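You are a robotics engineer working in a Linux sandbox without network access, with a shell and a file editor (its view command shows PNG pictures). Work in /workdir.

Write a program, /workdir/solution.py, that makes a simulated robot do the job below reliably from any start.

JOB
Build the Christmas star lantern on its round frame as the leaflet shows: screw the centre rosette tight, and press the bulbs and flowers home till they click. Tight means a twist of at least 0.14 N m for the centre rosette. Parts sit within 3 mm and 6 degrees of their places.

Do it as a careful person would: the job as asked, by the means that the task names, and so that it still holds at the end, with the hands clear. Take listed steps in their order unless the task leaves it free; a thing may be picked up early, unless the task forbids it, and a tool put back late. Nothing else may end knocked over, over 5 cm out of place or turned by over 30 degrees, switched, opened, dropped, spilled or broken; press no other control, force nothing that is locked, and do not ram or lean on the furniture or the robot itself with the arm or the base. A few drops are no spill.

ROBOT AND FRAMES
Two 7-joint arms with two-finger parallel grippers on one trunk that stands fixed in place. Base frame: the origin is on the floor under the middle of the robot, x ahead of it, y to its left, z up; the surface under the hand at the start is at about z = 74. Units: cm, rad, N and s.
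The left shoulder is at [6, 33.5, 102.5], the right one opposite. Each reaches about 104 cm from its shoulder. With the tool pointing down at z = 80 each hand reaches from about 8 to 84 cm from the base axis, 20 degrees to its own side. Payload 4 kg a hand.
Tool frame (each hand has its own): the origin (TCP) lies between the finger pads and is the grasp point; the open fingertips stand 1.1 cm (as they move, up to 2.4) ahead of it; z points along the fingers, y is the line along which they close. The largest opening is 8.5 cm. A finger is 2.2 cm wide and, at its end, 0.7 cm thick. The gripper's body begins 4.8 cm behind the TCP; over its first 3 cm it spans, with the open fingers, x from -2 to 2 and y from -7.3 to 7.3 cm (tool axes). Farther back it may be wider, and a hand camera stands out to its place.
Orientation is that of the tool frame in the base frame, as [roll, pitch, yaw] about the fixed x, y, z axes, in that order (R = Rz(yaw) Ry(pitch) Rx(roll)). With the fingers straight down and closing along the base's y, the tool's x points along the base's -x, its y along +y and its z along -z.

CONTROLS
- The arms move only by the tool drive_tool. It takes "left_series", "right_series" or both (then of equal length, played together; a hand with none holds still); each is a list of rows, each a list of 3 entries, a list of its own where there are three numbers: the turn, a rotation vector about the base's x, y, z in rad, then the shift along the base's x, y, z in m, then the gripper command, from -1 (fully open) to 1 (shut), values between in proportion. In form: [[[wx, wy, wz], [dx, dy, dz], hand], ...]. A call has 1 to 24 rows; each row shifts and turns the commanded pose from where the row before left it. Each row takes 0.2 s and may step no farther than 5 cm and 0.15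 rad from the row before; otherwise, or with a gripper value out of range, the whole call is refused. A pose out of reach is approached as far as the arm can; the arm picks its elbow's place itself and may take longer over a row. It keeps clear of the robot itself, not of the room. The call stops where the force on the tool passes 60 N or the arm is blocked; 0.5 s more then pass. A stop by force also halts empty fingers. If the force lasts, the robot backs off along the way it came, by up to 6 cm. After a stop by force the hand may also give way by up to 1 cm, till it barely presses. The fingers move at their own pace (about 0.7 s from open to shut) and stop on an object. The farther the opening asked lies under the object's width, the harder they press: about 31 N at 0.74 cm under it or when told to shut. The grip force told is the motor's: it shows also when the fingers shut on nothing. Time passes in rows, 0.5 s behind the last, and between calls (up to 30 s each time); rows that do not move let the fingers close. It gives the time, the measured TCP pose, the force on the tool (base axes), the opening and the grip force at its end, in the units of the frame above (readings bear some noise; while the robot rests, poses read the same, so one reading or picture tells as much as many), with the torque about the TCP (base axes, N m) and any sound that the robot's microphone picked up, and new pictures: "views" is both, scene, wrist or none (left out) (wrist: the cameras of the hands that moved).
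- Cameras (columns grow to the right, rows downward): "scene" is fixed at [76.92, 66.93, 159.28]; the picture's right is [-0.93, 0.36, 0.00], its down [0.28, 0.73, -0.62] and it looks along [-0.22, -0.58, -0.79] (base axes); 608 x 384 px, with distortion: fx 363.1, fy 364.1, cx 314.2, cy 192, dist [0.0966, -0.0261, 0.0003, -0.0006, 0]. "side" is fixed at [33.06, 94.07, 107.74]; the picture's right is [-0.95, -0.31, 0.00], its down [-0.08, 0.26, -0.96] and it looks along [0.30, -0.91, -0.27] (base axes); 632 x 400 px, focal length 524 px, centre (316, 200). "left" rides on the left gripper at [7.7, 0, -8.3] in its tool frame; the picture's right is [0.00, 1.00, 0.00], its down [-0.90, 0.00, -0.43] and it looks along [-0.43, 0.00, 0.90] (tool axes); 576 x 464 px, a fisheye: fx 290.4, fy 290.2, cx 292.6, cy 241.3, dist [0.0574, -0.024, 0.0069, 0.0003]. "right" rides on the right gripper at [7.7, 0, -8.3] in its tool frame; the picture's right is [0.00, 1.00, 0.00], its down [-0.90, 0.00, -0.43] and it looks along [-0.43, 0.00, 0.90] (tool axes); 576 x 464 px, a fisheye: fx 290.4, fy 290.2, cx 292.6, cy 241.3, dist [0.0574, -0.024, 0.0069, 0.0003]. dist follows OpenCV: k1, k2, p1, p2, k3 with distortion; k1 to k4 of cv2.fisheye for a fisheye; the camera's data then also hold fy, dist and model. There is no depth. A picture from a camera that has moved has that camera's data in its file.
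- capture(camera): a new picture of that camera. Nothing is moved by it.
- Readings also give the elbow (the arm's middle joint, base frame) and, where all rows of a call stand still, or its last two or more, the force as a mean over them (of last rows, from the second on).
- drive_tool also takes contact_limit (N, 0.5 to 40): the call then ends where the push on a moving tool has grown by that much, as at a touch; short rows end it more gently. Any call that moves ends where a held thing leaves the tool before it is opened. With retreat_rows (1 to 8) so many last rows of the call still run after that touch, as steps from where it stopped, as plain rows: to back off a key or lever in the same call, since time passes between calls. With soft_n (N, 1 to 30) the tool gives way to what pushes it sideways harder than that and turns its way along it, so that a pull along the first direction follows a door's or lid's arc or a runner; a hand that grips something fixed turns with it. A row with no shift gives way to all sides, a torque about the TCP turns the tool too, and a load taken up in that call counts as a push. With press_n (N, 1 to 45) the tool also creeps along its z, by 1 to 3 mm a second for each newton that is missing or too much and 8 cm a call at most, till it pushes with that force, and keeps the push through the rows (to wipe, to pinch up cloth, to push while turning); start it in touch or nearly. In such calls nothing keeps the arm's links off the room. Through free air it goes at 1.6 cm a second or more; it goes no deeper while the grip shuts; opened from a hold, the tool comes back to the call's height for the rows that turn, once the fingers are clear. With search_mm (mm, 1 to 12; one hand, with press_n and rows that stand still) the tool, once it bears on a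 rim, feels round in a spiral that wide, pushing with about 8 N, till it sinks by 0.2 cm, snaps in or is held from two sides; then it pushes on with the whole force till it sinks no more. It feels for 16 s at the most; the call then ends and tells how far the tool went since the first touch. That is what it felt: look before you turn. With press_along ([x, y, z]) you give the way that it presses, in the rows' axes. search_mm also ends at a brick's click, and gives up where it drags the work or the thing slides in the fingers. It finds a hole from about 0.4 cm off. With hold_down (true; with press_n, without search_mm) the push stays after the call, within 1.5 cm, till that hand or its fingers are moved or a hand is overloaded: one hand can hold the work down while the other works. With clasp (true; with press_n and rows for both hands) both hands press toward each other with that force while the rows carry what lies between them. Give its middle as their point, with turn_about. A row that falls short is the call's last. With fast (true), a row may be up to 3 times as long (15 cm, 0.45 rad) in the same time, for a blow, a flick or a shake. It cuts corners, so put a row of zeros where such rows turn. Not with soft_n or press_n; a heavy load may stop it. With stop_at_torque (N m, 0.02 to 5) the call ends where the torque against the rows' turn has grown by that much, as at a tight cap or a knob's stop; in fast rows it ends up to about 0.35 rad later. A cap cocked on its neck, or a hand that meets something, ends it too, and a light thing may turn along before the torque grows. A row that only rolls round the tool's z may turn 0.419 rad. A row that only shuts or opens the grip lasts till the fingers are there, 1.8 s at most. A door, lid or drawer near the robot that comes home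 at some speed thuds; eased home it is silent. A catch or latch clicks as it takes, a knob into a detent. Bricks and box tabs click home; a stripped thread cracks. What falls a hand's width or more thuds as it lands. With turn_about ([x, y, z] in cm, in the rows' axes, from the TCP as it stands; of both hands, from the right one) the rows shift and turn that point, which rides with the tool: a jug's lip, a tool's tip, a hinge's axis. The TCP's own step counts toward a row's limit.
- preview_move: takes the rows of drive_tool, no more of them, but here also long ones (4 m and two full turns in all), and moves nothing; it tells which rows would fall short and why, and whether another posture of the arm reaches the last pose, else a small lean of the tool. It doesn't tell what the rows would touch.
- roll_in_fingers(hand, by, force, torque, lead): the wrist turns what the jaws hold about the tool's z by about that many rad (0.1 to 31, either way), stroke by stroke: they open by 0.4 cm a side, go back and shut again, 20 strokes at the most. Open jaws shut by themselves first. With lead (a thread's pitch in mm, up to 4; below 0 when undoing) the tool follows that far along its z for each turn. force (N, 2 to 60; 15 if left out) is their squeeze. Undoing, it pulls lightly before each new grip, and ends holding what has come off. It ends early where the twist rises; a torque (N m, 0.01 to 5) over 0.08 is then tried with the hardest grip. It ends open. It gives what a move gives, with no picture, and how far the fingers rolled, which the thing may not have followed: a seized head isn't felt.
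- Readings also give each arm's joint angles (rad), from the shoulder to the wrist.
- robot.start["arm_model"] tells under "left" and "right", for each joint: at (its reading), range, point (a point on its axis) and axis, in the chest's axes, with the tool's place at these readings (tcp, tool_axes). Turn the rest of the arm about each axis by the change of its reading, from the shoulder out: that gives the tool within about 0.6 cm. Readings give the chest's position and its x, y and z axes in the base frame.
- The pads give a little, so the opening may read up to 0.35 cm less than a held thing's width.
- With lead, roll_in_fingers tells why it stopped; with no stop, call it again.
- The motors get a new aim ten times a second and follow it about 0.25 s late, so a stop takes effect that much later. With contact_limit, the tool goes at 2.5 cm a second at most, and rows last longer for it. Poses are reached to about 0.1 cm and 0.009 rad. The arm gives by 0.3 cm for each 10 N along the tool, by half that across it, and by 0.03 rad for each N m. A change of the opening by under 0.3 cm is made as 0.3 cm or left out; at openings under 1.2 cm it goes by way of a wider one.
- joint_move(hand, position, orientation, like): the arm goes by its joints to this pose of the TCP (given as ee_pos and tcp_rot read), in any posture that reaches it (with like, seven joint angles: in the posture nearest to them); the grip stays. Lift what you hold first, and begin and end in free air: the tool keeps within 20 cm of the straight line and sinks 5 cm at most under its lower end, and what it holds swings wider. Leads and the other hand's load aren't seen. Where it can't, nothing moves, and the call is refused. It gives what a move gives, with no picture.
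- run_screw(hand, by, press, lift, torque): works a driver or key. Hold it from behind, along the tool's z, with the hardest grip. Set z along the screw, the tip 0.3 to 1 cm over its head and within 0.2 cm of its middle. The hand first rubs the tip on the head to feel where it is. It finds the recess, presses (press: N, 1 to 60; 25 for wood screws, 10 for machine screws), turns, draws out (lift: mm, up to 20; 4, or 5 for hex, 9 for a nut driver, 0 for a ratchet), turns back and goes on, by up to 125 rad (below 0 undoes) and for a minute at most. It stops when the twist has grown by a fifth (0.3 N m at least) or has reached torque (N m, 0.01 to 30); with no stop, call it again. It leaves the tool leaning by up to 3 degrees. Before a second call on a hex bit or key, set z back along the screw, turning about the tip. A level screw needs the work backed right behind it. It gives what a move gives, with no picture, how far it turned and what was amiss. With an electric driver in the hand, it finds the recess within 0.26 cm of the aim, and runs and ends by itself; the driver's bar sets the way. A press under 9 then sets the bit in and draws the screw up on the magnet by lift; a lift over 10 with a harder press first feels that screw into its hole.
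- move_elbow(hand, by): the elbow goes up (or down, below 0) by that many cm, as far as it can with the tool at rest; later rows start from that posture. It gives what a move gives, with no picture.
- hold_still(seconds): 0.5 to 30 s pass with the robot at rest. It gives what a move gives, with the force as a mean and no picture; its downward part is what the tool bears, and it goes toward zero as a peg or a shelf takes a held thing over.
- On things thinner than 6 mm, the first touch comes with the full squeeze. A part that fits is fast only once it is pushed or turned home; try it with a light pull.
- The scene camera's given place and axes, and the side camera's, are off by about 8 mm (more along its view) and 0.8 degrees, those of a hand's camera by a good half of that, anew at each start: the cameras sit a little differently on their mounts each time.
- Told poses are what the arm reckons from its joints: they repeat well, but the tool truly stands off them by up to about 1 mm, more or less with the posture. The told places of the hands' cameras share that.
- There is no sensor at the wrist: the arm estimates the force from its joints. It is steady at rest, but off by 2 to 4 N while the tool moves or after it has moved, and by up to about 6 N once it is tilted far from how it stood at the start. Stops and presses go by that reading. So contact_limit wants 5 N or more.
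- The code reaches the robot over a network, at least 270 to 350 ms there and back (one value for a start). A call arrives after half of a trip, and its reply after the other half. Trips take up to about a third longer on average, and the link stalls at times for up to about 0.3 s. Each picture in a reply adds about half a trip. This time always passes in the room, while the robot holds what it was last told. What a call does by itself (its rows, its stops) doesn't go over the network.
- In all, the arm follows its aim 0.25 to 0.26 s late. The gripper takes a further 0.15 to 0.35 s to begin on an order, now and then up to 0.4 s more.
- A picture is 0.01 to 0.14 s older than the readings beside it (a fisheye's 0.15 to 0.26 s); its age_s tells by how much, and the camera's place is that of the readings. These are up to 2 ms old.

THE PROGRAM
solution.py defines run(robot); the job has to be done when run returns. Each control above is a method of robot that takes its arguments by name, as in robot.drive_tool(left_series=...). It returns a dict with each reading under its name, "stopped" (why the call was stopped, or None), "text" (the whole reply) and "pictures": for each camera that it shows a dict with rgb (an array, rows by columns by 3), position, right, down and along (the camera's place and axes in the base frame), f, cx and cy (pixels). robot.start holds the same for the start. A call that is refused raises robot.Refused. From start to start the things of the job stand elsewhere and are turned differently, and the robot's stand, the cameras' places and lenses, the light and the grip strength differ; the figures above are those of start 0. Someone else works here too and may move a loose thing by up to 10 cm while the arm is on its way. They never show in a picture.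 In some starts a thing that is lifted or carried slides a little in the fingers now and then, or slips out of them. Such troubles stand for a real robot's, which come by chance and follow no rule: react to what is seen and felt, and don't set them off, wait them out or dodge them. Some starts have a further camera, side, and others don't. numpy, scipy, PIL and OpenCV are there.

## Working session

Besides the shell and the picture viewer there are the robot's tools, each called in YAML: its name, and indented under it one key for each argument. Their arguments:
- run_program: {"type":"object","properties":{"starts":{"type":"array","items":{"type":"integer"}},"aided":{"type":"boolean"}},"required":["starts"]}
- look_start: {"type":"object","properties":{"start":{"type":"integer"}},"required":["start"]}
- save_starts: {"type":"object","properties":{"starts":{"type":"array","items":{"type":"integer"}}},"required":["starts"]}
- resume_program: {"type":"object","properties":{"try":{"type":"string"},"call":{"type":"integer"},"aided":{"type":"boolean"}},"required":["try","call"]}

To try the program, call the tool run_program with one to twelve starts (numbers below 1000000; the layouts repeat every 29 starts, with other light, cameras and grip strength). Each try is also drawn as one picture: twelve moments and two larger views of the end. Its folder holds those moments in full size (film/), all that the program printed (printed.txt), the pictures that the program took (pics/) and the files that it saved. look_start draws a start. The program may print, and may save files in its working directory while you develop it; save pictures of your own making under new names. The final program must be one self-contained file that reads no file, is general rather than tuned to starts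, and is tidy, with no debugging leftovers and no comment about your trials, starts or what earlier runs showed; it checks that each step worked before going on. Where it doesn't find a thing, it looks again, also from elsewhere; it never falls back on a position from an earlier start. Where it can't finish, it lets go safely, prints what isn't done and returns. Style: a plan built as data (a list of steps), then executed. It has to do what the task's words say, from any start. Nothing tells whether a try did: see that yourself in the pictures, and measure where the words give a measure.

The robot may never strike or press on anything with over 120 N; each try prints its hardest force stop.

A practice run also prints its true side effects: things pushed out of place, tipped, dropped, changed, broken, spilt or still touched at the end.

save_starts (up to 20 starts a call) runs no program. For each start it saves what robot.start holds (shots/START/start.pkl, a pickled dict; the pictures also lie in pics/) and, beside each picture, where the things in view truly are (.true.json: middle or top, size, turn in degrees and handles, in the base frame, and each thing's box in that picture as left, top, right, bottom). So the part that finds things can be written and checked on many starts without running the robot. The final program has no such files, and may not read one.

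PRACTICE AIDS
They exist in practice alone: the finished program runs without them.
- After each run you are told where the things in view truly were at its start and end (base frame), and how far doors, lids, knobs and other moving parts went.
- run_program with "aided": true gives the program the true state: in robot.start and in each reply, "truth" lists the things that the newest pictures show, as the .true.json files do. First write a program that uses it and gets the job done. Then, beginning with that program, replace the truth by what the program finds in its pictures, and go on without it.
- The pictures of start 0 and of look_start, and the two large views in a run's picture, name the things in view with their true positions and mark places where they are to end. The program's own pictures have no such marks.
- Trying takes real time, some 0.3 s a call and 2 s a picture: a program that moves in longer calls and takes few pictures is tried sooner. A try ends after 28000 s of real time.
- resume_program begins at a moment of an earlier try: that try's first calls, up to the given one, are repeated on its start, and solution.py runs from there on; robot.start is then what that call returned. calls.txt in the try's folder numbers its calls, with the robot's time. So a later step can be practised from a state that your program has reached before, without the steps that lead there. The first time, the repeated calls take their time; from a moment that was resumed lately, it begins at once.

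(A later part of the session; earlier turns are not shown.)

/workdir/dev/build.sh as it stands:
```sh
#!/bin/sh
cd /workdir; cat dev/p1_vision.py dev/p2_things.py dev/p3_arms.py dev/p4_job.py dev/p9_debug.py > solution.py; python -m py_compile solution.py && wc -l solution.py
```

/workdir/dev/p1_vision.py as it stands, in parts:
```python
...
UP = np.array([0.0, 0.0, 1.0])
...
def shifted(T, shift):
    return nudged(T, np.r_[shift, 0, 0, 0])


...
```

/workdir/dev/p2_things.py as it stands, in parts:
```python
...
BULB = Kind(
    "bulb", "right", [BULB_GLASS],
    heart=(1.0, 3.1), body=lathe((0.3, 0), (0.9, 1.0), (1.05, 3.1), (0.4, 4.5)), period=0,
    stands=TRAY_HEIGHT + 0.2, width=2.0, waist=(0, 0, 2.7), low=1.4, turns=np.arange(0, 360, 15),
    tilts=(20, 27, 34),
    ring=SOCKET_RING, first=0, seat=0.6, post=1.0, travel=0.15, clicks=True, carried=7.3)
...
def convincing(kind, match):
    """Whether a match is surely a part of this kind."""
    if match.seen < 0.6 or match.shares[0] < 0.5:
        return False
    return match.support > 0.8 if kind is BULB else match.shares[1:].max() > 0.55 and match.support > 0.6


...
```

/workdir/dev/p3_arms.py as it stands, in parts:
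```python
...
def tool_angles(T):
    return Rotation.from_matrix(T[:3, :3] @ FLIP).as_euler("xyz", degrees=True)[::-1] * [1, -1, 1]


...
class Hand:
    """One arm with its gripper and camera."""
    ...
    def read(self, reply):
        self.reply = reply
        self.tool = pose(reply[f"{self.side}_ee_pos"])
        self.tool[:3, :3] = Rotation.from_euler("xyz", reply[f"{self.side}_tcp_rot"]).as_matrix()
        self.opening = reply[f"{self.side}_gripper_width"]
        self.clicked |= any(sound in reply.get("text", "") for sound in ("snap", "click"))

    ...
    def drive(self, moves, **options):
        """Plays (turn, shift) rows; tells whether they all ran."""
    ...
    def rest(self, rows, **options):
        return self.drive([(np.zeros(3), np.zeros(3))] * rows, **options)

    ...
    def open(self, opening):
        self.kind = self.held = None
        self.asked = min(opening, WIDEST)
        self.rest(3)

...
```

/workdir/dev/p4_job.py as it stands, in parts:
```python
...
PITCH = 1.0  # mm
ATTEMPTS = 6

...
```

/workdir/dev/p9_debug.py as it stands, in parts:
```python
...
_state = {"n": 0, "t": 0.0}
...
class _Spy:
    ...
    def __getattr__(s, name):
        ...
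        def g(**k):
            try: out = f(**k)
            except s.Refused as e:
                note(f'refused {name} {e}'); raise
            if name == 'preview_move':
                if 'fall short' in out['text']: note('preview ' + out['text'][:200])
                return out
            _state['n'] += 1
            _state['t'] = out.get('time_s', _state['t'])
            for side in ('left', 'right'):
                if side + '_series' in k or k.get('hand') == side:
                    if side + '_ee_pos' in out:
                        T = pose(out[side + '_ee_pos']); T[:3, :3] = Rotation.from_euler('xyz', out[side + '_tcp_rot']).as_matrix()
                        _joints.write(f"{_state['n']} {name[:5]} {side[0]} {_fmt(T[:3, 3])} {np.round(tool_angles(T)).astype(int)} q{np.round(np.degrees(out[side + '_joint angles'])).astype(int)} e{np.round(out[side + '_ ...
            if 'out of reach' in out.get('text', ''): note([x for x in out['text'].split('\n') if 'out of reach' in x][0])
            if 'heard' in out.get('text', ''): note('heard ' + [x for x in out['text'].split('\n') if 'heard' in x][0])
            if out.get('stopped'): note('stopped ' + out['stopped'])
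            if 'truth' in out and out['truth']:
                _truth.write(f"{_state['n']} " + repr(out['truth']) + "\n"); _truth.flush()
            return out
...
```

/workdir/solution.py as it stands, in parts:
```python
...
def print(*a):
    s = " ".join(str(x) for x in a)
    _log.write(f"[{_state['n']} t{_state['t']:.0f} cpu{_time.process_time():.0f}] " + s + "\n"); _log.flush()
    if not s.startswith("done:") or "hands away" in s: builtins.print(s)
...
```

```bash
cd /workdir; d=$(ls -d runs/* | tail -1); head -150 $d/log.txt | grep -v spotted | cut -c1-330; head -40 $d/joints.txt
```

```text
  [3] frame [64.11 11.54 75.24] y-3.0 l0.0 support=0.97
  [11] calibrate [64.08 11.23 75.53] y-2.9 l0.0 mount=[ 0.35 -0.05 -0.29  0.05 -0.09 -0.04] error=0.39 support=[0.97 0.97 0.98 0.99 0.98]
  [11] calibrate [64.08 11.23 75.53] y-2.9 l0.0 mount=[ 0.35 -0.05 -0.29  0.06 -0.09 -0.05] error=0.39 support=[0.98 0.98 0.98 0.99 0.99]
  [11] calibrate [64.08 11.23 75.53] y-2.9 l0.0 mount=[ 0.35 -0.05 -0.29  0.06 -0.09 -0.04] error=0.39 support=[0.97 0.98 0.98 0.99 0.98]
[11 t34 cpu1] done: set the left camera
  [15] frame [63.99 11.14 75.93] y-3.1 l0.0 support=0.97
  [23] calibrate [64.11 11.26 75.48] y-3.1 l0.0 mount=[-0.12 -0.07  0.46  0.25  0.18  0.05] error=0.33 support=[0.97 0.93 0.98 0.94 0.98]
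  [23] calibrate [64.11 11.26 75.48] y-3.2 l0.0 mount=[-0.13 -0.07  0.46  0.26  0.19  0.09] error=0.34 support=[0.96 0.94 0.98 0.94 0.98]
  [23] calibrate [64.11 11.26 75.48] y-3.2 l0.0 mount=[-0.13 -0.07  0.46  0.26  0.19  0.08] error=0.34 support=[0.96 0.94 0.98 0.95 0.98]
[23 t62 cpu2] done: set the right camera
  [29] near [56.7  33.24 74.84] y3.1 l0.0 support=0.75 seen=1. shares=[0.91 1.   0.71 0.67]
  [29] both [56.64 33.26 74.56] y3.0 l0.0 support=0.71
  [32] shut [56.66 33.24 74.68] y3.2 l0.0 opening=0. off=[-0.03  0.02 -0.03  0.04 -0.07 -0.15] tilt=[ 3.19 15.   -0.  ]
[32 t82 cpu3] lay star point 1: the fingers missed the star point
  [39] near [56.73 41.75 74.7 ] y-0.1 l0.0 support=0.76 seen=1. shares=[0.84 1.   0.67 0.76]
  [39] both [56.75 41.74 74.8 ] y-0.1 l0.0 support=0.78
  [42] shut [56.73 41.75 74.68] y-0.1 l0.0 opening=4.68 off=[-0.02 -0.04 -0.05  0.31  0.1   0.21] tilt=[-0.07 15.   -0.  ]
  [45] held [64.66 11.21 80.  ] y-3.3 l0.2 support=0.71 seen=0.99 shares=[0.62 1.   0.59 0.79] moved=[-0.04  0.01 -0.04  0.    0.    0.1 ] opening=4.68
  [45] follow [64.09 11.2  75.59] y-2.9 l0.0 support=0.97 seen=0.49 moved=[-0.01 -0.06  0.11 -0.    0.    0.3 ]
  [47] held [70.64 10.89 77.73] y-2.8 l0.1 support=0.76 seen=0.99 shares=[0.69 1.   0.68 0.8 ] moved=[-0.03 -0.02 -0.04  0.    0.   -0.09] opening=4.68
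  [48] hover [70.64 10.88 77.6 ] y-2.8 l0.1 off=[-0.04  0.01  2.12 -0.01 -0.11  0.04]
  [49] felt [70.73 10.86 75.46] y-2.8 l0.1 gap=-0.02 hand=F[-1.3, 0.0, 4.4] w4.68 [-2.7 15.   0.4] 
  [52] follow [64.12 11.21 75.57] y-3.0 l0.0 support=0.92 seen=0.87 moved=[ 0.03  0.01  0.09  0.    0.   -0.11]
  [52] sits [70.72 10.83 75.38] y-2.9 l0.6 support=0.98 seen=1. shares=[1.   1.   1.   0.96] off=[ 0.01 -0.03 -0.1  -0.45 -0.47  0.09]
[52 t114 cpu4] done: lay star point 1
  [57] near [56.74 50.28 74.73] y-3.2 l0.0 support=0.81 seen=1. shares=[0.72 1.   0.79 0.83]
  [57] both [56.73 50.27 74.69] y-3.2 l0.0 support=0.8
  [60] shut [56.73 50.28 74.68] y-3.2 l0.0 opening=4.68 off=[ 0.05 -0.01  0.02  0.14 -0.02 -0.  ] tilt=[-3.17 15.    0.  ]
  [63] held [64.32 11.84 79.98] y69.1 l0.2 support=0.8 seen=1. shares=[0.34 0.38 1.   0.9 ] moved=[-0.01  0.11 -0.03 -0.    0.    0.1 ] opening=4.68
  [63] follow [64.11 11.34 75.52] y-2.9 l0.0 support=0.96 seen=0.48 moved=[-0.01  0.13  0.04  0.    0.    0.06]
  [65] held [66.46 17.71 77.84] y69.1 l0.2 support=0.89 seen=1. shares=[0.75 0.69 1.   0.9 ] moved=[-0.01  0.11 -0.04 -0.    0.    0.1 ] opening=4.68
  [66] hover [66.48 17.47 77.57] y69.2 l0.1 off=[ 0.02 -0.04  2.08  0.09 -0.09  0.07]
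  [67] felt [66.5  17.48 75.46] y69.1 l0.2 gap=-0.03 hand=F[2.2, 0.4, 2.2] w4.68 [69.  15.1 -0. ] 
  [70] follow [64.09 11.28 75.51] y-2.9 l0.0 support=0.94 seen=0.87 moved=[-0.02 -0.06  0.03 -0.   -0.   -0.  ]
  [70] sits [66.48 17.43 75.31] y69.1 l1.0 support=0.94 seen=1. shares=[0.75 0.92 1.   0.99] off=[ 0.04 -0.02 -0.17 -0.94 -0.37  0.03]
[70 t144 cpu5] done: lay star point 2
  [75] near [72.75 46.04 74.84] y177.0 l0.0 support=0.88 seen=1. shares=[0.84 0.69 0.98 0.83]
  [75] both [72.74 46.04 74.59] y177.0 l0.0 support=0.88
  [78] shut [72.75 46.05 74.68] y177.0 l0.0 opening=4.61 off=[ 0.   -0.07 -0.03 -0.04 -0.12  0.2 ] tilt=[-3.02 15.   -0.  ]
  [81] held [54.2  19.08 80.03] y141.7 l0.3 support=0.74 seen=0.99 shares=[0.16 1.   0.89 0.81] moved=[-0.02 -0.01 -0.1  -0.   -0.    0.54] opening=4.61
  [81] follow [64.1  11.24 75.49] y-2.8 l0.0 support=0.94 seen=0.67 moved=[ 0.02 -0.03  0.01  0.   -0.    0.07]
  [83] held [58.98 15.31 77.73] y141.7 l0.3 support=0.83 seen=0.98 shares=[0.5  1.   0.87 0.87] moved=[-0.05 -0.06 -0.05 -0.   -0.    0.47] opening=4.61
  [84] hover [58.97 15.3  77.58] y141.2 l0.3 off=[ 0.01 -0.09  2.1  -0.22 -0.19  0.06]
  [85] felt [59.01 15.37 75.46] y141.3 l0.3 gap=-0.02 hand=F[-1.6, -3.0, 4.0] w4.61 [-39.   15.4   0. ] 
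  [88] follow [64.11 11.22 75.49] y-2.9 l0.0 support=0.92 seen=0.84 moved=[ 0.   -0.03  0.01  0.    0.   -0.05]
  [88] sits [59.04 15.35 75.43] y141.2 l0.1 support=0.92 seen=1. shares=[0.56 1.   1.   0.99] off=[ 0.07 -0.01 -0.05  0.08  0.07  0.04]
[88 t178 cpu6] done: lay star point 3
  [93] near [72.71 37.39 74.81] y180.0 l0.0 support=0.76 seen=1. shares=[0.81 0.69 0.78 0.73]
  [93] both [72.69 37.4  74.59] y179.9 l0.0 support=0.82
  [96] shut [72.7  37.39 74.68] y180.0 l0.0 opening=4.61 off=[-0.03  0.01  0.02  0.03 -0.07 -0.14] tilt=[-0.02 15.   -0.  ]
  [99] held [53.54  4.44 80.06] y-147.0 l0.1 support=0.89 seen=0.99 shares=[0.84 1.   0.9  0.84] moved=[ 0.03  0.11 -0.06  0.   -0.   -0.08] opening=4.61
  [99] follow [64.1  11.27 75.47] y-2.9 l0.0 support=0.85 seen=0.68 moved=[-0.    0.05 -0.01 -0.   -0.    0.02]
  [101] held [58.51  7.67 77.8 ] y-147.0 l0.1 support=0.94 seen=0.99 shares=[0.94 1.   0.98 0.86] moved=[-0.05 -0.05  0.03  0.   -0.    0.01] opening=4.61
  [102] hover [58.65  7.61 77.58] y-146.5 l0.1 off=[ 0.08 -0.06  2.09  0.05  0.03  0.37]
  [103] stopped stopped in row 11 (left hand): the force on the tool changed by as much as was asked; the commanded pose now lies on the row's line, as far along as the tool got 
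  [103] felt [58.61  7.63 75.48] y-147.0 l0.1 gap=-0.01 hand=F[1.7, -3.1, 2.5] w4.61 [32.9 15.1  0.1] stopped in row 11 (left hand): the force on the tool changed by as much as was asked; the commanded pose now lies on the row's line, as far along as the tool got
  [106] follow [64.09 11.28 75.47] y-2.8 l0.0 support=0.82 seen=0.9 moved=[-0.01  0.   -0.01  0.    0.    0.03]
  [106] sits [58.65  7.65 75.33] y-147.1 l1.4 support=0.98 seen=1. shares=[0.88 1.   1.   1.  ] off=[ 0.09 -0.01 -0.16 -0.07 -1.36 -0.24]
[106 t208 cpu7] done: lay star point 4
  [111] near [64.02 33.53 74.79] y-8.8 l0.0 support=0.74 seen=1. shares=[0.84 1.   0.73 0.64]
  [111] both [63.99 33.55 74.57] y-8.7 l0.0 support=0.71
  [114] shut [64.   33.53 74.68] y-8.8 l0.0 opening=4.73 off=[-0.02  0.02  0.    0.1   0.09 -0.04] tilt=[-8.76 15.   -0.  ]
  [117] held [64.2  10.64 80.02] y-74.8 l0.0 support=0.91 seen=0.97 shares=[0.91 0.54 0.9  0.9 ] moved=[-0.05 -0.05 -0.03 -0.   -0.   -0.07] opening=4.73
  [117] follow [64.06 11.19 75.53] y-2.9 l0.0 support=0.88 seen=0.5 moved=[-0.03 -0.08  0.05  0.    0.   -0.03]
  [119] held [65.79  4.8  77.75] y-74.8 l0.1 support=0.91 seen=0.97 shares=[0.84 0.85 0.87 0.91] moved=[ 0.02  0.01 -0.04 -0.   -0.   -0.02] opening=4.73
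  [120] hover [65.79  4.82 77.63] y-74.8 l0.1 off=[ 0.01  0.    2.15  0.03 -0.11  0.1 ]
  [121] felt [65.86  4.83 75.47] y-74.8 l0.1 gap=-0.01 hand=F[-1.2, -2.3, 4.3] w4.73 [-74.8  15.    0.1] 
  [124] follow [64.07 11.19 75.56] y-2.9 l0.0 support=0.82 seen=0.89 moved=[ 0.02 -0.    0.08  0.    0.   -0.07]
  [124] sits [65.82  4.89 75.45] y-74.6 l0.6 support=0.88 seen=1. shares=[0.41 1.   0.98 0.99] off=[ 0.02  0.07 -0.03  0.59  0.07  0.36]
[124 t240 cpu8] lay star point 5: the star point does not sit right
[164 t316 cpu21] lay star point 5: no loose star point was found
[204 t393 cpu35] lay star point 5: no loose star point was found
[245 t472 cpu48] lay star point 5: no loose star point was found
[285 t551 cpu63] lay star point 5: no loose star point was found
[326 t631 cpu77] lay star point 5: no loose star point was found
[328 t636 cpu77] not done: lay star point 5; set the rosette on its stud; screw the rosette tight; press flower 1 home; press flower 2 home; press flower 3 home; press flower 4 home; press flower 5 home; press bulb 1 home; press bulb 2 home; press bulb 3 home; press bulb 4 home; press bulb 5 home; take the hands away
1 joint r [ 37.95 -41.99  97.94] [-15   0   0] q[-18   8  -3 111   0  61   0] e[ 11 -35 144]
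2 joint l [53.74 12.71 95.49] [-24  20   0] q[ 22  21  -1 103   0  36   1] e[ 20  28 142]
4 joint l [56.15  6.1  87.69] [-21  20  30] q[ 61  44  25  88  25  48 -45] e[ 21   7 132]
6 joint l [59.08  8.06 87.74] [34 20  0] q[ 42  41  13  82  13  50 -76] e[ 27  15 134]
8 joint l [61.73 20.93 87.75] [-21  20 -30] q[-21  46 -25  86 -23  49  45] e[ 34  44 132]
10 joint l [62.61 17.43 87.77] [-76  20   0] q[ -2  43 -14  81 -12  50  76] e[ 34  35 134]
12 drive l [62.62 17.51 90.16] [-76  20   0] q[ -2  41 -14  80 -12  54  75] e[ 33  35 134]
13 joint l [38.01 41.97 98.1 ] [15  0  0] q[-13   8   3 111   0  61   1] e[ 11  35 144]
14 joint r [58.65  7.08 96.93] [37 20  0] q[37 38 -1 70  1 52  0] e[ 27 -18 136]
16 joint r [64.41  1.55 88.44] [38 20 30] q[  6  57 -22  59 -19  60  34] e[ 41 -30 126]
18 joint r [64.29  5.02 88.45] [93 20  0] q[ 21  56 -11  51 -10  66  69] e[ 39 -21 126]
20 joint r [54.79 13.96 88.45] [ 38  20 -30] q[ 68  55  21  62  21  59 -34] e[ 20  -1 126]
22 joint r [58.17 13.02 88.49] [-17  20   0] q[ 53  55  10  51  11  66 -69] e[ 27  -6 126]
24 drive r [58.11 12.94 90.04] [-17  20   0] q[ 53  54  10  50  11  68 -68] e[ 27  -6 127]
25 joint r [ 37.97 -41.98  98.13] [-15   0   0] q[-15   8   1 111   0  61   1] e[ 11 -35 144]
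26 joint l [55.86 40.37 89.56] [ 8 20  0] q[ -8  25   1 110  -1  25   2] e[ 23  36 141]
28 drive l [55.78 33.32 82.11] [ 3 15  0] q[  1  34   1 111   0  21  -3] e[ 29  33 138]
30 drive l [57.27 33.28 80.44] [ 3 15  0] q[  1  37   1 108   0  20  -3] e[ 31  33 136]
31 drive l [57.26 33.29 77.41] [ 3 15  0] q[  1  41   1 109   0  15  -3] e[ 33  33 134]
32 drive l [57.27 33.28 77.42] [ 3 15  0] q[  0  41   1 109   0  16  -3] e[ 33  33 134]
33 drive l [57.27 33.28 77.42] [ 3 15  0] q[  0  41   1 109   0  16  -3] e[ 33  33 134]
34 drive l [57.29 33.33 84.14] [ 3 15  0] q[  0  33   1 106   0  26  -3] e[ 29  33 138]
35 drive l [57.26 33.34 86.88] [ 3 15  0] q[  0  30   1 105   0  30  -3] e[ 27  33 139]
36 joint l [55.8  40.38 89.59] [ 8 20  0] q[ -9  25   0 110  -2  25   2] e[ 23  36 141]
38 drive l [55.87 41.74 81.91] [ 0 15  0] q[-15  35  -4 108  -1  22  12] e[ 29  40 137]
40 drive l [57.37 41.71 80.41] [ 0 15  0] q[-15  38  -5 106  -1  21  13] e[ 31  40 136]
41 drive l [57.34 41.71 77.39] [ 0 15  0] q[-14  41  -4 107  -1  17  12] e[ 33  40 134]
42 drive l [57.34 41.71 77.48] [ 0 15  0] q[-14  41  -3 107  -1  17  12] e[ 33  40 134]
43 drive l [57.42 41.72 82.88] [ 0 15  0] q[-14  35  -4 105  -1  25  12] e[ 29  39 137]
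44 drive l [65.3  11.14 82.75] [-3 15  0] q[ 26  46   7  81   0  39 -19] e[ 34  20 131]
46 drive l [71.31 10.84 80.52] [-3 15  0] q[ 24  55   6  66  -1  45 -18] e[ 38  20 127]
48 drive l [71.31 10.83 80.39] [-3 15  0] q[ 24  55   6  66  -1  45 -18] e[ 38  20 127]
49 drive l [71.4  10.81 78.25] [-3 15  0] q[ 24  57   7  67  -1  43 -18] e[ 38  19 125]
50 drive l [71.39 10.81 78.26] [-3 15  0] q[ 24  57   6  67  -1  43 -18] e[ 38  19 126]
51 drive l [66.32 11.09 84.96] [-3 15  0] q[ 26  46   7  77   0  44 -19] e[ 33  20 132]
53 drive l [66.32 11.08 86.81] [-3 15  0] q[ 26  45   7  76   0  46 -19] e[ 33  21 132]
54 joint l [55.74 40.38 89.62] [ 8 20  0] q[ -8  24   1 111  -2  25   3] e[ 23  36 141]
56 drive l [55.89 50.29 81.89] [-3 15  0] q[-30  38 -10 103  -1  26  26] e[ 28  46 136]
58 drive l [57.41 50.2  80.4 ] [-3 15  0] q[-28  41  -9 101   0  25  25] e[ 30  47 134]
59 drive l [57.41 50.23 77.46] [-3 15  0] q[-28  44  -9 102   0  21  26] e[ 31  47 133]
```

```bash
cd /workdir; python - <<'EOF'
p='dev/p2_things.py'; s=open(p).read()
s=s.replace('''    if match.seen < 0.6 or match.shares[0] < 0.5:
        return False
    return match.support > 0.8 if kind is BULB else match.shares[1:].max() > 0.55 and match.support > 0.6
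''','''    return match.seen > 0.6 and match.support > (0.7 if kind is BULB else 0.58)
''')
open(p,'w').write(s)
p='dev/p4_job.py'; s=open(p).read()
s=s.replace("ATTEMPTS = 6","ATTEMPTS = 3")
open(p,'w').write(s)
EOF
dev/build.sh
```

```text
1088 solution.py
```

run_program:
  starts: [2,3]
  aided: true

```text
start 2: the program crashed; ended at 494 s after 208 calls; force stops 0; side effects: parol flower3 is still touched; picture: runs/015_start2/film.png
truly, at the start (base frame, cm): round lantern frame middle [60.3, 9.7, 76.1], turned -92.0 degrees; star point middle [54.7, 49.0, 75.4], turned -92.0 degrees; star point middle [54.9, 40.6, 75.4], turned -89.0 degrees; star point middle [55.1, 32.1, 75.4], turned -86.0 degrees; star point middle [68.5, 45.2, 75.4], turned 88.0 degrees; star point middle [68.7, 36.6, 75.4], turned 91.0 degrees; lantern bulb middle [71.3, -14.8, 77.0], turned -94.0 degrees; shell flower middle [52.3, -14.7, 75.5], turned -94.0 degrees; lantern bulb middle [71.1, -19.3, 77.0], turned -94.0 degrees; shell flower middle [51.8, -22.7, 75.5], turned -94.0 degrees; lantern bulb middle [70.8, -23.8, 77.0], turned -94.0 degrees; shell flower middle [51.3, -30.7, 75.5], turned -94.0 degrees; lantern bulb middle [70.5, -28.3, 77.0], turned -94.0 degrees; shell flower middle [61.8, -15.3, 75.5], turned -94.0 degrees; lantern bulb middle [70.2, -32.8, 77.0], turned -94.0 degrees; shell flower middle [61.3, -23.3, 75.5], turned -94.0 degrees
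truly, at the end (base frame, cm): round lantern frame middle [60.3, 9.6, 76.1], turned -96.0 degrees; star point middle [61.1, 2.1, 76.2], turned -168.0 degrees; star point middle [62.4, 16.8, 76.2], turned -24.0 degrees; star point middle [67.1, 8.9, 76.2], turned -95.0 degrees; star point middle [52.7, 5.8, 76.2], turned 121.0 degrees; star point middle [53.6, 14.8, 76.2], turned 49.0 degrees; lantern bulb middle [71.3, -14.8, 77.0], turned -94.0 degrees; shell flower middle [52.3, -14.7, 75.5], turned -94.0 degrees; lantern bulb middle [71.1, -19.3, 77.0], turned -94.0 degrees; shell flower middle [51.8, -22.7, 75.5], turned -94.0 degrees; lantern bulb middle [70.8, -23.8, 77.0], turned -94.0 degrees; shell flower middle [51.3, -30.7, 75.5], turned -94.0 degrees; lantern bulb middle [70.5, -28.3, 77.0], turned -94.0 degrees; shell flower middle [68.8, 13.9, 79.2], turned -37.0 degrees; lantern bulb middle [70.2, -32.8, 77.0], turned -94.0 degrees; shell flower middle [68.7, 15.1, 76.3], turned -37.0 degrees
press flower 1 home: the right arm fell short (out of reach)
press flower 1 home: the flower did not go home
Traceback (most recent call last):
  File "solution.py", line 1031, in run
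    action(builder, *arguments)
    ~~~~~~^^^^^^^^^^^^^^^^^^^^^
  File "solution.py", line 954, in mount
    self.insert(hand, slot)
    ~~~~~~~~~~~^^^^^^^^^^^^
  File "solution.py", line 933, in insert
    raise Setback(f"the {kind.name} did not go home")
<run_path>.Setback: the flower did not go home

During handling of the above exception, another exception occurred:

Traceback (most recent call last):
  File "solution.py", line 1088, in run
    _run(_Spy(robot))
    ~~~~^^^^^^^^^^^^^
  File "solution.py", line 1036, in run
    builder.recover(setback)
    ~~~~~~~~~~~~~~~^^^^^^^^^
  File "solution.py", line 1007, in recover
    hand.rise(max(self.table + 10 - hand.tool[2, 3], 0))
    ~~~~~~~~~^^^^^^^^^^^^^^^^^^^^^^^^^^^^^^^^^^^^^^^^^^^
  File "solution.py", line 652, in rise
    self.go(shifted(self.aim, by * UP))
    ~~~~~~~^^^^^^^^^^^^^^^^^^^^^^^^^^^^
  File "solution.py", line 625, in go
    self.arrive(goals[-1])
    ~~~~~~~~~~~^^^^^^^^^^^
  File "solution.py", line 619, in arrive
    raise Setback(f"the {self.side} arm fell short ({self.reply['stopped'] or 'out of reach'})")
<run_path>.Setback: the right arm fell short (out of reach)

start 3: the program crashed; ended at 553 s after 232 calls; force stops 0; side effects: parol flower4 is still touched; picture: runs/015_start3/film.png
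truly, at the start (base frame, cm): round lantern frame middle [59.6, 15.0, 76.1], turned -88.0 degrees; star point middle [52.1, 54.7, 75.4], turned -93.0 degrees; star point middle [52.0, 46.3, 75.4], turned -90.0 degrees; star point middle [52.0, 37.9, 75.4], turned -87.0 degrees; star point middle [65.7, 50.6, 75.4], turned 87.0 degrees; star point middle [65.7, 41.9, 75.4], turned 90.0 degrees; lantern bulb middle [70.1, -9.6, 77.0], turned -94.0 degrees; shell flower middle [51.0, -9.2, 75.5], turned -94.0 degrees; lantern bulb middle [69.7, -14.1, 77.0], turned -94.0 degrees; shell flower middle [50.4, -17.1, 75.5], turned -94.0 degrees; lantern bulb middle [69.4, -18.6, 77.0], turned -94.0 degrees; shell flower middle [49.8, -25.1, 75.5], turned -94.0 degrees; lantern bulb middle [69.0, -23.1, 77.0], turned -94.0 degrees; shell flower middle [60.5, -9.9, 75.5], turned -94.0 degrees; lantern bulb middle [68.7, -27.6, 77.0], turned -94.0 degrees; shell flower middle [59.9, -17.9, 75.5], turned -94.0 degrees
truly, at the end (base frame, cm): round lantern frame middle [59.6, 15.1, 76.1], turned -96.0 degrees; star point middle [61.9, 22.3, 76.2], turned -24.0 degrees; star point middle [60.4, 7.6, 76.2], turned -168.0 degrees; star point middle [66.5, 14.4, 76.2], turned -96.0 degrees; star point middle [52.1, 11.3, 76.2], turned 120.0 degrees; star point middle [53.0, 20.4, 76.2], turned 48.0 degrees; lantern bulb middle [70.1, -9.6, 77.0], turned -94.0 degrees; shell flower middle [51.0, -9.2, 75.5], turned -94.0 degrees; lantern bulb middle [69.7, -14.1, 77.0], turned -94.0 degrees; shell flower middle [50.4, -17.1, 75.5], turned -94.0 degrees; lantern bulb middle [69.4, -18.6, 77.0], turned -94.0 degrees; shell flower middle [49.8, -25.1, 75.5], turned -94.0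 degrees; lantern bulb middle [69.0, -23.1, 77.0], turned -94.0 degrees; shell flower middle [68.1, 20.6, 76.3], turned -37.0 degrees; lantern bulb middle [68.7, -27.6, 77.0], turned -94.0 degrees; shell flower middle [68.9, 19.8, 79.0], turned -82.0 degrees
lay star point 3: the star point slipped from the fingers
press flower 1 home: the right arm fell short (out of reach)
press flower 1 home: the flower did not go home
press flower 1 home: the flower did not go home
Traceback (most recent call last):
  File "solution.py", line 1031, in run
    action(builder, *arguments)
    ~~~~~~^^^^^^^^^^^^^^^^^^^^^
  File "solution.py", line 954, in mount
    self.insert(hand, slot)
    ~~~~~~~~~~~^^^^^^^^^^^^
  File "solution.py", line 933, in insert
    raise Setback(f"the {kind.name} did not go home")
<run_path>.Setback: the flower did not go home

During handling of the above exception, another exception occurred:

Traceback (most recent call last):
  File "solution.py", line 1088, in run
    _run(_Spy(robot))
    ~~~~^^^^^^^^^^^^^
  File "solution.py", line 1036, in run
    builder.recover(setback)
    ~~~~~~~~~~~~~~~^^^^^^^^^
  File "solution.py", line 1007, in recover
    hand.rise(max(self.table + 10 - hand.tool[2, 3], 0))
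    ~~~~~~~~~^^^^^^^^^^^^^^^^^^^^^^^^^^^^^^^^^^^^^^^^^^^
  File "solution.py", line 652, in rise
    self.go(shifted(self.aim, by * UP))
    ~~~~~~~^^^^^^^^^^^^^^^^^^^^^^^^^^^^
  File "solution.py", line 625, in go
    self.arrive(goals[-1])
    ~~~~~~~~~~~^^^^^^^^^^^
  File "solution.py", line 619, in arrive
    raise Setback(f"the {self.side} arm fell short ({self.reply['stopped'] or 'out of reach'})")
<run_path>.Setback: the right arm fell short (out of reach)
```

```bash
cd /workdir; d=$(ls -d runs/* | tail -2 | head -1); sed -n '/lay star point 5/,$p' $d/log.txt | grep -v 'spotted\|follow\|both' | cut -c1-300 | head -90
```

```text
[114 t216 cpu8] done: lay star point 5
  [120] near [ 60.83 -31.18  74.74] y-3.5 l0.0 support=0.93 seen=1. shares=[1.   0.88]
  [123] shut [ 60.83 -31.18  74.71] y-3.5 l0.0 opening=5.28 off=[-0.02  0.01 -0.04  0.09  0.06  0.06] tilt=[-3.52 20.   -0.  ]
  [126] held [54.33  6.32 80.15] y36.1 l0.1 support=0.71 seen=0.85 shares=[1.   0.34] moved=[ 0.03 -0.01  0.02 -0.   -0.    1.91] opening=5.28
  [128] held [59.35  9.65 79.05] y33.6 l0.1 support=0.69 seen=0.84 shares=[1.   0.29] moved=[ 0.    0.02  0.02  0.   -0.   -0.08] opening=5.28
  [129] hover [59.33  9.65 78.79] y33.6 l0.1 off=[-0.01 -0.    1.67  0.03 -0.05  0.09]
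  [130] stopped stopped in row 9 (right hand): the force on the tool changed by as much as was asked; the commanded pose now lies on the row's line, as far along as the tool got 
  [130] felt [59.34  9.67 77.61] y33.6 l0.2 gap=0.5 hand=F[-0.2, 0.9, 0.6] w5.28 [31.8 20.1  0. ] stopped in row 9 (right hand): the force on the tool changed by as much as was asked; the commanded pose now lies on the row's line, as far along as the tool got
  [133] sits [59.3   9.63 77.31] y33.3 l0.7 support=0.62 seen=1. shares=[1.   0.36] off=[-0.02  0.    0.2   0.37  0.58  0.64]
[133 t248 cpu8] done: set the rosette on its stud
  [140] roll [59.33  9.63 80.14] y156.0 l179.9 hand=F[-0.14, 0.29, -0.09] w6.55 [1.56e+02 1.00e-01 1.00e-01] fingers rolled: 6.283 | strokes: 3
  [141] roll [59.37  9.58 80.14] y155.9 l179.7 hand=F[-0.66, -0.14, -0.52] w6.55 [155.9  -0.3  -0. ] fingers rolled: 6.283 | strokes: 3
  [142] roll [59.33  9.61 80.1 ] y155.9 l179.4 hand=F[0.24, 0.13, 0.15] w6.55 [155.9  -0.5   0.4] fingers rolled: 6.283 | strokes: 3
  [143] stopped the twist at the wrist rose to the torque asked for 
  [143] roll [59.37  9.65 80.1 ] y-143.9 l179.8 hand=F[1.54, -0.05, -0.66] w6.55 [-1.439e+02  1.000e-01  2.000e-01] fingers rolled: 5.637 | strokes: 4 | stopped: the twist at the wrist rose to the torque asked for
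  [144] stopped the twist at the wrist rose to the torque asked for 
  [144] roll [59.36  9.64 80.11] y-150.4 l179.7 hand=F[-1.72, 0.42, -0.4] w6.55 [-1.504e+02  1.000e-01  3.000e-01] fingers rolled: 0.035 | strokes: 2 | stopped: the twist at the wrist rose to the torque asked for
  [150] sits [59.43  9.6  77.24] y-7.6 l1.6 support=0.76 seen=1. shares=[1.  0.6] off=[ 0.03 -0.06  0.13 -1.38 -0.85 -2.09]
[150 t413 cpu8] done: screw the rosette tight
  [156] near [ 61.29 -23.18  74.52] y18.4 l0.0 support=0.97 seen=1. shares=[1.   0.95]
  [159] shut [ 61.31 -23.18  74.71] y18.4 l0.0 opening=4.28 off=[ 0.01 -0.06 -0.03  0.07 -0.18  0.04] tilt=[-4.13 22.    0.  ]
  [162] held [65.17 10.26 80.09] y75.2 l0.3 support=0.89 seen=0.97 shares=[1.   0.77] moved=[ 0.04 -0.07 -0.12  0.    0.   -0.29] opening=4.28
  [164] held [68.65 15.1  76.82] y74.9 l0.2 support=0.95 seen=0.97 shares=[1.   0.86] moved=[-0.03  0.01 -0.09  0.   -0.    0.38] opening=4.28
  [165] hover [68.65 15.11 76.74] y74.9 l0.2 off=[ 0.   -0.    1.23 -0.07  0.19  0.18]
  [166] felt [68.61 15.13 75.46] y74.5 l0.2 gap=-0.05 hand=F[-0.7, -0.9, 4.9] w4.28 [51.9 22.   0.2] 
  [167] pressed [68.62 15.15 75.42] y74.5 l0.4 gap=-0.09 hand=F[-8.65, -6.94, 19.07] w4.28 [52.  22.6  0. ] 
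  [168] heard heard: snap 
  [168] pressed [68.61 15.16 75.31] y74.6 l0.8 gap=-0.21 hand=F[-14.54, -10.23, 28.37] w4.28 [52. 23. -0.] heard: snap
[170 t450 cpu9] press flower 1 home: the right arm fell short (out of reach)
  [176] near [ 61.77 -15.2   74.52] y18.4 l0.0 support=0.99 seen=1. shares=[1.   0.98]
  [179] shut [ 61.79 -15.21  74.71] y18.4 l0.0 opening=4.28 off=[-0.02 -0.06  0.02  0.02 -0.    0.08] tilt=[-4.14 22.   -0.  ]
  [182] held [64.97 10.33 80.02] y74.6 l0.2 support=0.95 seen=0.97 shares=[1.   0.85] moved=[-0.02 -0.01 -0.12  0.    0.   -0.28] opening=4.28
  [184] held [68.74 15.13 77.12] y75.0 l0.1 support=0.93 seen=0.97 shares=[1.   0.83] moved=[ 0.01 -0.11 -0.07  0.   -0.    0.42] opening=4.28
  [185] hover [68.73 15.13 77.12] y74.9 l0.1 off=[ 0.09 -0.03  1.6   0.09 -0.07  0.1 ]
  [186] stopped stopped in row 4 (right hand): the force on the tool changed by as much as was asked; the commanded pose now lies on the row's line, as far along as the tool got 
  [186] felt [68.7  15.13 77.12] y74.9 l0.1 gap=1.6 hand=F[0.4, -0.7, 0.8] w4.28 [52.3 22.  -0. ] stopped in row 4 (right hand): the force on the tool changed by as much as was asked; the commanded pose now lies on the row's line, as far along as the tool got
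  [187] searched [69.01 14.28 77.11] y75.0 l0.9 gap=1.59 hand=F[-0.89, -0.15, 6.92] w4.28 [52.4 22.9 -0.1] the right tool went since the first touch: [0.32, -0.92, 0.0]
  [188] pressed [69.04 14.31 77.1 ] y74.9 l1.4 gap=1.59 hand=F[-5.77, -2.17, 19.77] w4.28 [52.4 23.4  0. ] 
  [189] pressed [69.08 14.32 77.07] y75.0 l1.8 gap=1.56 hand=F[-9.88, -5.3, 28.38] w4.28 [52.5 23.8 -0.1] 
  [190] pressed [69.15 14.52 76.18] y75.3 l2.1 gap=0.67 hand=F[-9.49, -6.76, 34.3] w4.35 [52.4 24.   0.7] 
[190 t492 cpu9] press flower 1 home: the flower did not go home
```

```bash
cd /workdir; grep -n 'follow' runs/015_start2/log.txt | tail -7 | cut -c1-120; sed -n '/lay star point 2/,/lay star point 4/p' runs/015_start3/log.txt | grep -v 'both' | cut -c1-250; grep -A8 'done: set the rosette' runs/015_start3/log.txt | cut -c1-250; grep -h '^16[5-9] \|^170 ' runs/015_start2/joints.txt
cat > dev/exp.sh <<'EOF'
#!/bin/sh
cd /workdir; cat dev/p1_vision.py dev/p2_things.py dev/p3_arms.py dev/xhelp.py dev/$1.py > solution.py
EOF
chmod +x dev/exp.sh
cat > dev/xhelp.py <<'EOF'

def show(h,t=''):
    r=h.reply; s=h.side
    print(t, r['time_s'], r[s+'_ee_pos'], np.round(tool_angles(h.tool),1), 'F',r[s+'_ft_force'], r.get(s+'_mean force'),'M',r[s+'_moment'],'w',h.opening, *[x[:150] for x in r['text'].split('\n') if not x.startswith(('left_','right_','truth','time_s','chest','left joints','right joints'))])
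EOF
cat > dev/e8.py <<'EOF'
def run(robot):
    h = Hand(robot, 'right'); h.asked = 0
    h.aim=shifted(h.tool,-0.2*UP); show(h)
    for k in range(7):
        h.drive([(np.zeros(3),np.array([0,0,-0.0015]))]+[(np.zeros(3),np.zeros(3))]*2); show(h,k)
    for k in range(3):
        h.drive([(np.zeros(3),np.array([0,0,0.004]))]+[(np.zeros(3),np.zeros(3))]*2); show(h,k)
    h.drive([(np.zeros(3),np.array([0,0,-0.001]))]*14,contact_limit=30); show(h,'limit')
    h.rest(3); show(h,'rest')
    h.open(5.7); show(h,'open')
EOF
dev/exp.sh e8
```

```text
78:  [114] follow [59.36  9.69 75.49] y-1.7 l0.0 support=0.87 seen=0.83 moved=[ 0.01 -0.   -0.03  0.    0.    0.  ]
86:  [126] follow [59.35  9.66 75.5 ] y-2.5 l0.0 support=0.89 seen=0.78 moved=[-0.01 -0.03 -0.02 -0.    0.   -0.74]
91:  [133] follow [59.32  9.63 75.47] y-2.4 l0.0 support=0.91 seen=0.92 moved=[-0.03 -0.03 -0.04 -0.    0.    0.12]
94:  [137] follow [59.41  9.63 75.51] y-1.6 l0.0 support=0.94 seen=1. moved=[ 0.1   0.01 -0.01 -0.    0.    0.76]
102:  [150] follow [59.4   9.65 75.51] y-5.6 l0.0 support=0.93 seen=1. moved=[-0.01  0.02 -0.   -0.    0.   -3.95]
113:  [162] follow [59.27  9.75 75.49] y-6.2 l0.0 support=0.85 seen=0.46 moved=[-0.13  0.1  -0.03  0.    0.   -0.69]
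128:  [182] follow [59.28  9.79 75.5 ] y-6.2 l0.0 support=0.74 seen=0.46 moved=[ 0.    0.04 -0.01  0.   -0.    0.08]
[60 t124 cpu4] done: lay star point 2
  [63] spotted [50.96 46.21 74.52] y0.1 l0.0 cost=inf
  [63] spotted [66.86 41.91 74.7 ] y-180.0 l0.0 cost=0.08
  [63] spotted [66.87 50.46 74.71] y176.8 l0.0 cost=0.14
  [65] near [66.86 41.87 74.69] y-180.0 l0.0 support=0.85 seen=1. shares=[0.97 1.   0.9  0.71]
  [68] shut [66.86 41.86 74.64] y-180.0 l0.0 opening=4.61 off=[-0.03 -0.02 -0.03 -0.09  0.1  -0.07] tilt=[ 0.04 15.   -0.  ]
  [69] stopped stopped in row 3 (left hand): the held thing left the tool; the commanded pose is now the measured one 
[69 t142 cpu5] lay star point 3: the star point slipped from the fingers
  [74] spotted [66.89 50.43 74.67] y176.7 l0.0 cost=0.14
  [74] spotted [66.93 41.79 74.78] y179.7 l0.0 cost=0.08
  [76] near [66.98 41.78 74.74] y179.7 l0.0 support=0.81 seen=1. shares=[0.84 1.   0.9  0.69]
  [79] shut [66.98 41.78 74.64] y179.8 l0.0 opening=4.64 off=[ 0.   -0.02  0.08  0.02 -0.13  0.  ] tilt=[-0.22 15.   -0.  ]
  [82] held [48.22 21.92 79.93] y145.9 l0.3 support=0.67 seen=0.99 shares=[0.25 1.   0.71 0.76] moved=[-0.02 -0.09 -0.14 -0.   -0.   -0.09] opening=4.64
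  [82] follow [58.73 14.97 75.45] y2.0 l0.0 support=0.87 seen=0.64 moved=[-0.    0.    0.01  0.   -0.   -0.05]
  [84] held [53.22 18.71 77.76] y145.8 l0.3 support=0.75 seen=0.99 shares=[0.69 1.   0.75 0.71] moved=[-0.05  0.01  0.03 -0.   -0.   -0.15] opening=4.64
  [85] hover [53.25 18.62 77.56] y145.7 l0.2 off=[-0.01 -0.05  2.13  0.15 -0.1  -0.23]
  [86] felt [53.22 18.65 75.38] y145.9 l0.5 gap=-0.06 hand=F[-1.3, -0.3, 3.2] w4.64 [-33.9  15.6  -0. ] 
  [89] follow [58.68 14.95 75.44] y2.0 l0.0 support=0.89 seen=0.73 moved=[-0.05 -0.03  0.   -0.    0.    0.02]
  [89] sits [53.25 18.66 75.39] y146.1 l0.8 support=0.89 seen=1. shares=[0.56 1.   1.   0.93] off=[ 0.04  0.02 -0.05  0.31  0.72  0.07]
[89 t173 cpu6] done: lay star point 3
  [92] spotted [50.91 46.19 74.44] y-0.0 l0.0 cost=2.45
  [92] spotted [66.79 50.42 74.71] y176.8 l0.0 cost=0.92
  [94] near [66.92 50.46 74.7 ] y177.0 l0.0 support=0.84 seen=1. shares=[0.72 1.   0.95 0.77]
  [97] shut [66.92 50.46 74.64] y177.0 l0.0 opening=4.64 off=[ 0.01 -0.01  0.04  0.31 -0.03  0.38] tilt=[-2.99 15.   -0.  ]
  [100] held [48.72  7.   80.02] y-142.4 l0.2 support=0.89 seen=0.99 shares=[0.91 1.   0.78 0.94] moved=[ 0.09 -0.03 -0.04  0.   -0.   -0.22] opening=4.64
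  [100] follow [58.72 15.01 75.45] y2.0 l0.0 support=0.89 seen=0.63 moved=[ 0.04  0.06  0.01 -0.   -0.    0.02]
  [102] held [53.44 10.89 77.76] y-141.8 l0.1 support=0.92 seen=0.98 shares=[0.97 1.   0.83 0.93] moved=[-0.05 -0.05  0.    0.   -0.    0.06] opening=4.64
  [103] hover [53.51 10.98 77.55] y-141.8 l0.1 off=[-0.01  0.03  2.11 -0.04 -0.03  0.15]
  [104] felt [53.55 10.93 75.41] y-141.8 l0.1 gap=-0.03 hand=F[-1.6, -0.9, 4.6] w4.64 [38.6 15.   0.4] 
  [107] follow [58.69 14.96 75.44] y2.0 l0.0 support=0.85 seen=0.75 moved=[-0.03 -0.05  0.   -0.   -0.   -0.02]
  [107] sits [53.54 10.94 75.37] y-141.7 l1.2 support=0.96 seen=1. shares=[0.78 1.   1.   0.99] off=[ 0.06  0.04 -0.07  0.07 -1.19  0.29]
[107 t202 cpu7] done: lay star point 4
[144 t264 cpu9] done: set the rosette on its stud
  [148] follow [58.61 14.95 75.48] y2.1 l0.0 support=0.91 seen=1. moved=[ 0.07 -0.08  0.04  0.    0.    0.22]
  [151] roll [58.63 15.02 80.  ] y160.2 l179.9 hand=F[-0.03, -0.47, -0.53] w6.53 [ 1.602e+02 -1.000e-01 -1.000e-01] fingers rolled: 6.283 | strokes: 3
  [152] roll [58.61 15.04 79.99] y160.3 l179.5 hand=F[0.65, -0.1, 0.44] w6.53 [ 1.603e+02 -1.000e-01 -5.000e-01] fingers rolled: 6.283 | strokes: 3
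  [153] roll [58.66 15.04 79.97] y160.3 l179.8 hand=F[0.2, -0.63, 0.2] w6.53 [160.3  -0.2   0. ] fingers rolled: 6.283 | strokes: 3
  [154] stopped the twist at the wrist rose to the torque asked for 
  [154] roll [58.61 15.03 79.95] y-139.0 l179.5 hand=F[0.32, -0.66, 1.22] w6.53 [-1.39e+02 -5.00e-01 -1.00e-01] fingers rolled: 5.637 | strokes: 4 | stopped: the twist at the wrist rose to the torque asked for
  [155] stopped the twist at the wrist rose to the torque asked for 
  [155] roll [58.57 15.11 80.03] y-145.6 l179.6 hand=F[0.28, -0.83, 1.04] w6.53 [-1.456e+02 -4.000e-01 -1.000e-01] fingers rolled: 0.017 | strokes: 2 | stopped: the twist at the wrist rose to the torque asked for
165 drive r [68.25 14.54 79.81] [52 22  0] q[ 30  66 -14  47   8  47  15] e[ 40 -14 120]
166 drive r [68.2  14.56 78.53] [52 22  0] q[ 30  67 -14  47   8  46  14] e[ 40 -14 119]
167 drive r [68.19 14.56 78.48] [52 23  0] q[ 30  66 -14  48   8  44  14] e[ 40 -14 120]
168 drive r [68.16 14.56 78.36] [52 23  0] q[ 30  66 -14  49   8  43  14] e[ 40 -14 119]
169 drive r [68.16 14.57 78.34] [52 23  0] q[ 30  66 -14  50   8  43  14] e[ 40 -14 120]
170 drive r [65.17 10.56 82.96] [52 22  0] q[ 27  56 -15  62   8  41  14] e[ 37 -18 126]
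```

resume_program:
  try: "015_start2"
  call: 166

```text
start 2: the program ran to its end; ended at 442 s after 13 calls; force stops 0; side effects: none; picture: runs/016_start2/film.png
truly, at the start (base frame, cm): round lantern frame middle [60.3, 9.7, 76.1], turned -92.0 degrees; star point middle [54.7, 49.0, 75.4], turned -92.0 degrees; star point middle [54.9, 40.6, 75.4], turned -89.0 degrees; star point middle [55.1, 32.1, 75.4], turned -86.0 degrees; star point middle [68.5, 45.2, 75.4], turned 88.0 degrees; star point middle [68.7, 36.6, 75.4], turned 91.0 degrees; lantern bulb middle [71.3, -14.8, 77.0], turned -94.0 degrees; shell flower middle [52.3, -14.7, 75.5], turned -94.0 degrees; lantern bulb middle [71.1, -19.3, 77.0], turned -94.0 degrees; shell flower middle [51.8, -22.7, 75.5], turned -94.0 degrees; lantern bulb middle [70.8, -23.8, 77.0], turned -94.0 degrees; shell flower middle [51.3, -30.7, 75.5], turned -94.0 degrees; lantern bulb middle [70.5, -28.3, 77.0], turned -94.0 degrees; shell flower middle [61.8, -15.3, 75.5], turned -94.0 degrees; lantern bulb middle [70.2, -32.8, 77.0], turned -94.0 degrees; shell flower middle [61.3, -23.3, 75.5], turned -94.0 degrees
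truly, at the end (base frame, cm): round lantern frame middle [60.3, 9.6, 76.1], turned -96.0 degrees; star point middle [61.1, 2.1, 76.2], turned -168.0 degrees; star point middle [62.4, 16.8, 76.2], turned -24.0 degrees; star point middle [67.1, 8.9, 76.2], turned -95.0 degrees; star point middle [52.7, 5.7, 76.2], turned 121.0 degrees; star point middle [53.5, 14.8, 76.2], turned 49.0 degrees; lantern bulb middle [71.3, -14.8, 77.0], turned -94.0 degrees; shell flower middle [52.3, -14.7, 75.5], turned -94.0 degrees; lantern bulb middle [71.1, -19.3, 77.0], turned -94.0 degrees; shell flower middle [51.8, -22.7, 75.5], turned -94.0 degrees; lantern bulb middle [70.8, -23.8, 77.0], turned -94.0 degrees; shell flower middle [51.3, -30.7, 75.5], turned -94.0 degrees; lantern bulb middle [70.5, -28.3, 77.0], turned -94.0 degrees; shell flower middle [61.8, -15.3, 75.5], turned -94.0 degrees; lantern bulb middle [70.2, -32.8, 77.0], turned -94.0 degrees; shell flower middle [61.3, -23.3, 75.5], turned -94.0 degrees
 420.6 [51.19, -21.91, 89.61] [14.3 19.9 -0.3] F [-0.9, -0.3, -1.0] None M [-0.09, -0.27, -0.07] w 6.67
0 422.5 [51.24, -21.93, 89.52] [14.3 20.  -0.2] F [0.5, -0.4, 0.1] [0.1, -0.13, 0.34] M [-0.09, 0.04, -0.05] w 0.0
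1 423.9 [51.23, -21.92, 89.32] [14.3 20.  -0.2] F [-0.6, -1.1, 0.3] [-0.56, -1.06, 0.35] M [0.08, -0.05, 0.07] w 0.0
2 425.3 [51.25, -21.93, 89.11] [14.3 20.  -0.2] F [-0.2, 0.1, 0.3] [-0.38, 0.15, 0.19] M [-0.06, -0.02, 0.0] w 0.0
3 426.7 [51.25, -21.93, 89.03] [14.3 20.  -0.2] F [-0.4, 0.7, 0.9] [-0.41, 0.67, 0.87] M [-0.16, 0.02, -0.13] w 0.0
4 428.0 [51.25, -21.94, 88.8] [14.3 20.  -0.2] F [-0.8, 0.7, 0.7] [-0.66, 0.63, 0.63] M [-0.24, -0.01, -0.09] w 0.0
5 429.4 [51.24, -21.95, 88.73] [14.3 20.  -0.2] F [-1.2, 1.2, 0.8] [-1.12, 1.15, 0.74] M [-0.26, -0.03, -0.04] w 0.0
6 430.8 [51.24, -21.93, 88.65] [14.3 20.  -0.2] F [-0.5, 0.6, 1.1] [-0.52, 0.59, 1.05] M [-0.13, -0.02, -0.03] w 0.0
0 432.2 [51.21, -21.93, 88.97] [14.3 20.  -0.2] F [0.2, 0.4, -1.8] [0.08, 0.33, -1.69] M [-0.04, -0.01, -0.12] w 0.0
1 433.6 [51.22, -21.93, 89.35] [14.3 20.  -0.2] F [-0.5, -0.6, -1.9] [-0.29, -0.62, -1.83] M [0.06, -0.14, -0.16] w 0.0
2 435.0 [51.22, -21.94, 89.75] [14.3 20.  -0.2] F [0.9, -0.1, -2.1] [0.91, -0.14, -1.93] M [0.02, 0.0, -0.18] w 0.0
limit 438.6 [51.2, -21.92, 88.37] [14.3 20.  -0.2] F [0.0, -1.4, 1.1] None M [0.15, 0.03, 0.03] w 0.0
rest 439.9 [51.21, -21.92, 88.39] [14.3 20.  -0.2] F [-0.1, -1.4, 1.0] [0.02, -1.39, 1.12] M [0.14, 0.01, 0.03] w 0.0
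open 442.1 [51.21, -21.91, 88.38] [14.3 20.  -0.2] F [0.0, -1.4, 1.2] [0.02, -1.41, 1.14] M [0.12, 0.03, 0.03] w 5.67
```

```bash
cd /workdir; grep -v preview runs/015_start2/calls.txt | sed -n '139p;142p;166p'; python - <<'EOF'
p='dev/p9_debug.py'; s=open(p).read()
s=s.replace("""                return out
            _state['n'] += 1""","""                _state['n'] += 1
                return out
            _state['n'] += 1""")
open(p,'w').write(s)
EOF
```

```text
152 260.4 s drive_tool
155 349.1 s roll_in_fingers
181 439.8 s drive_tool
```

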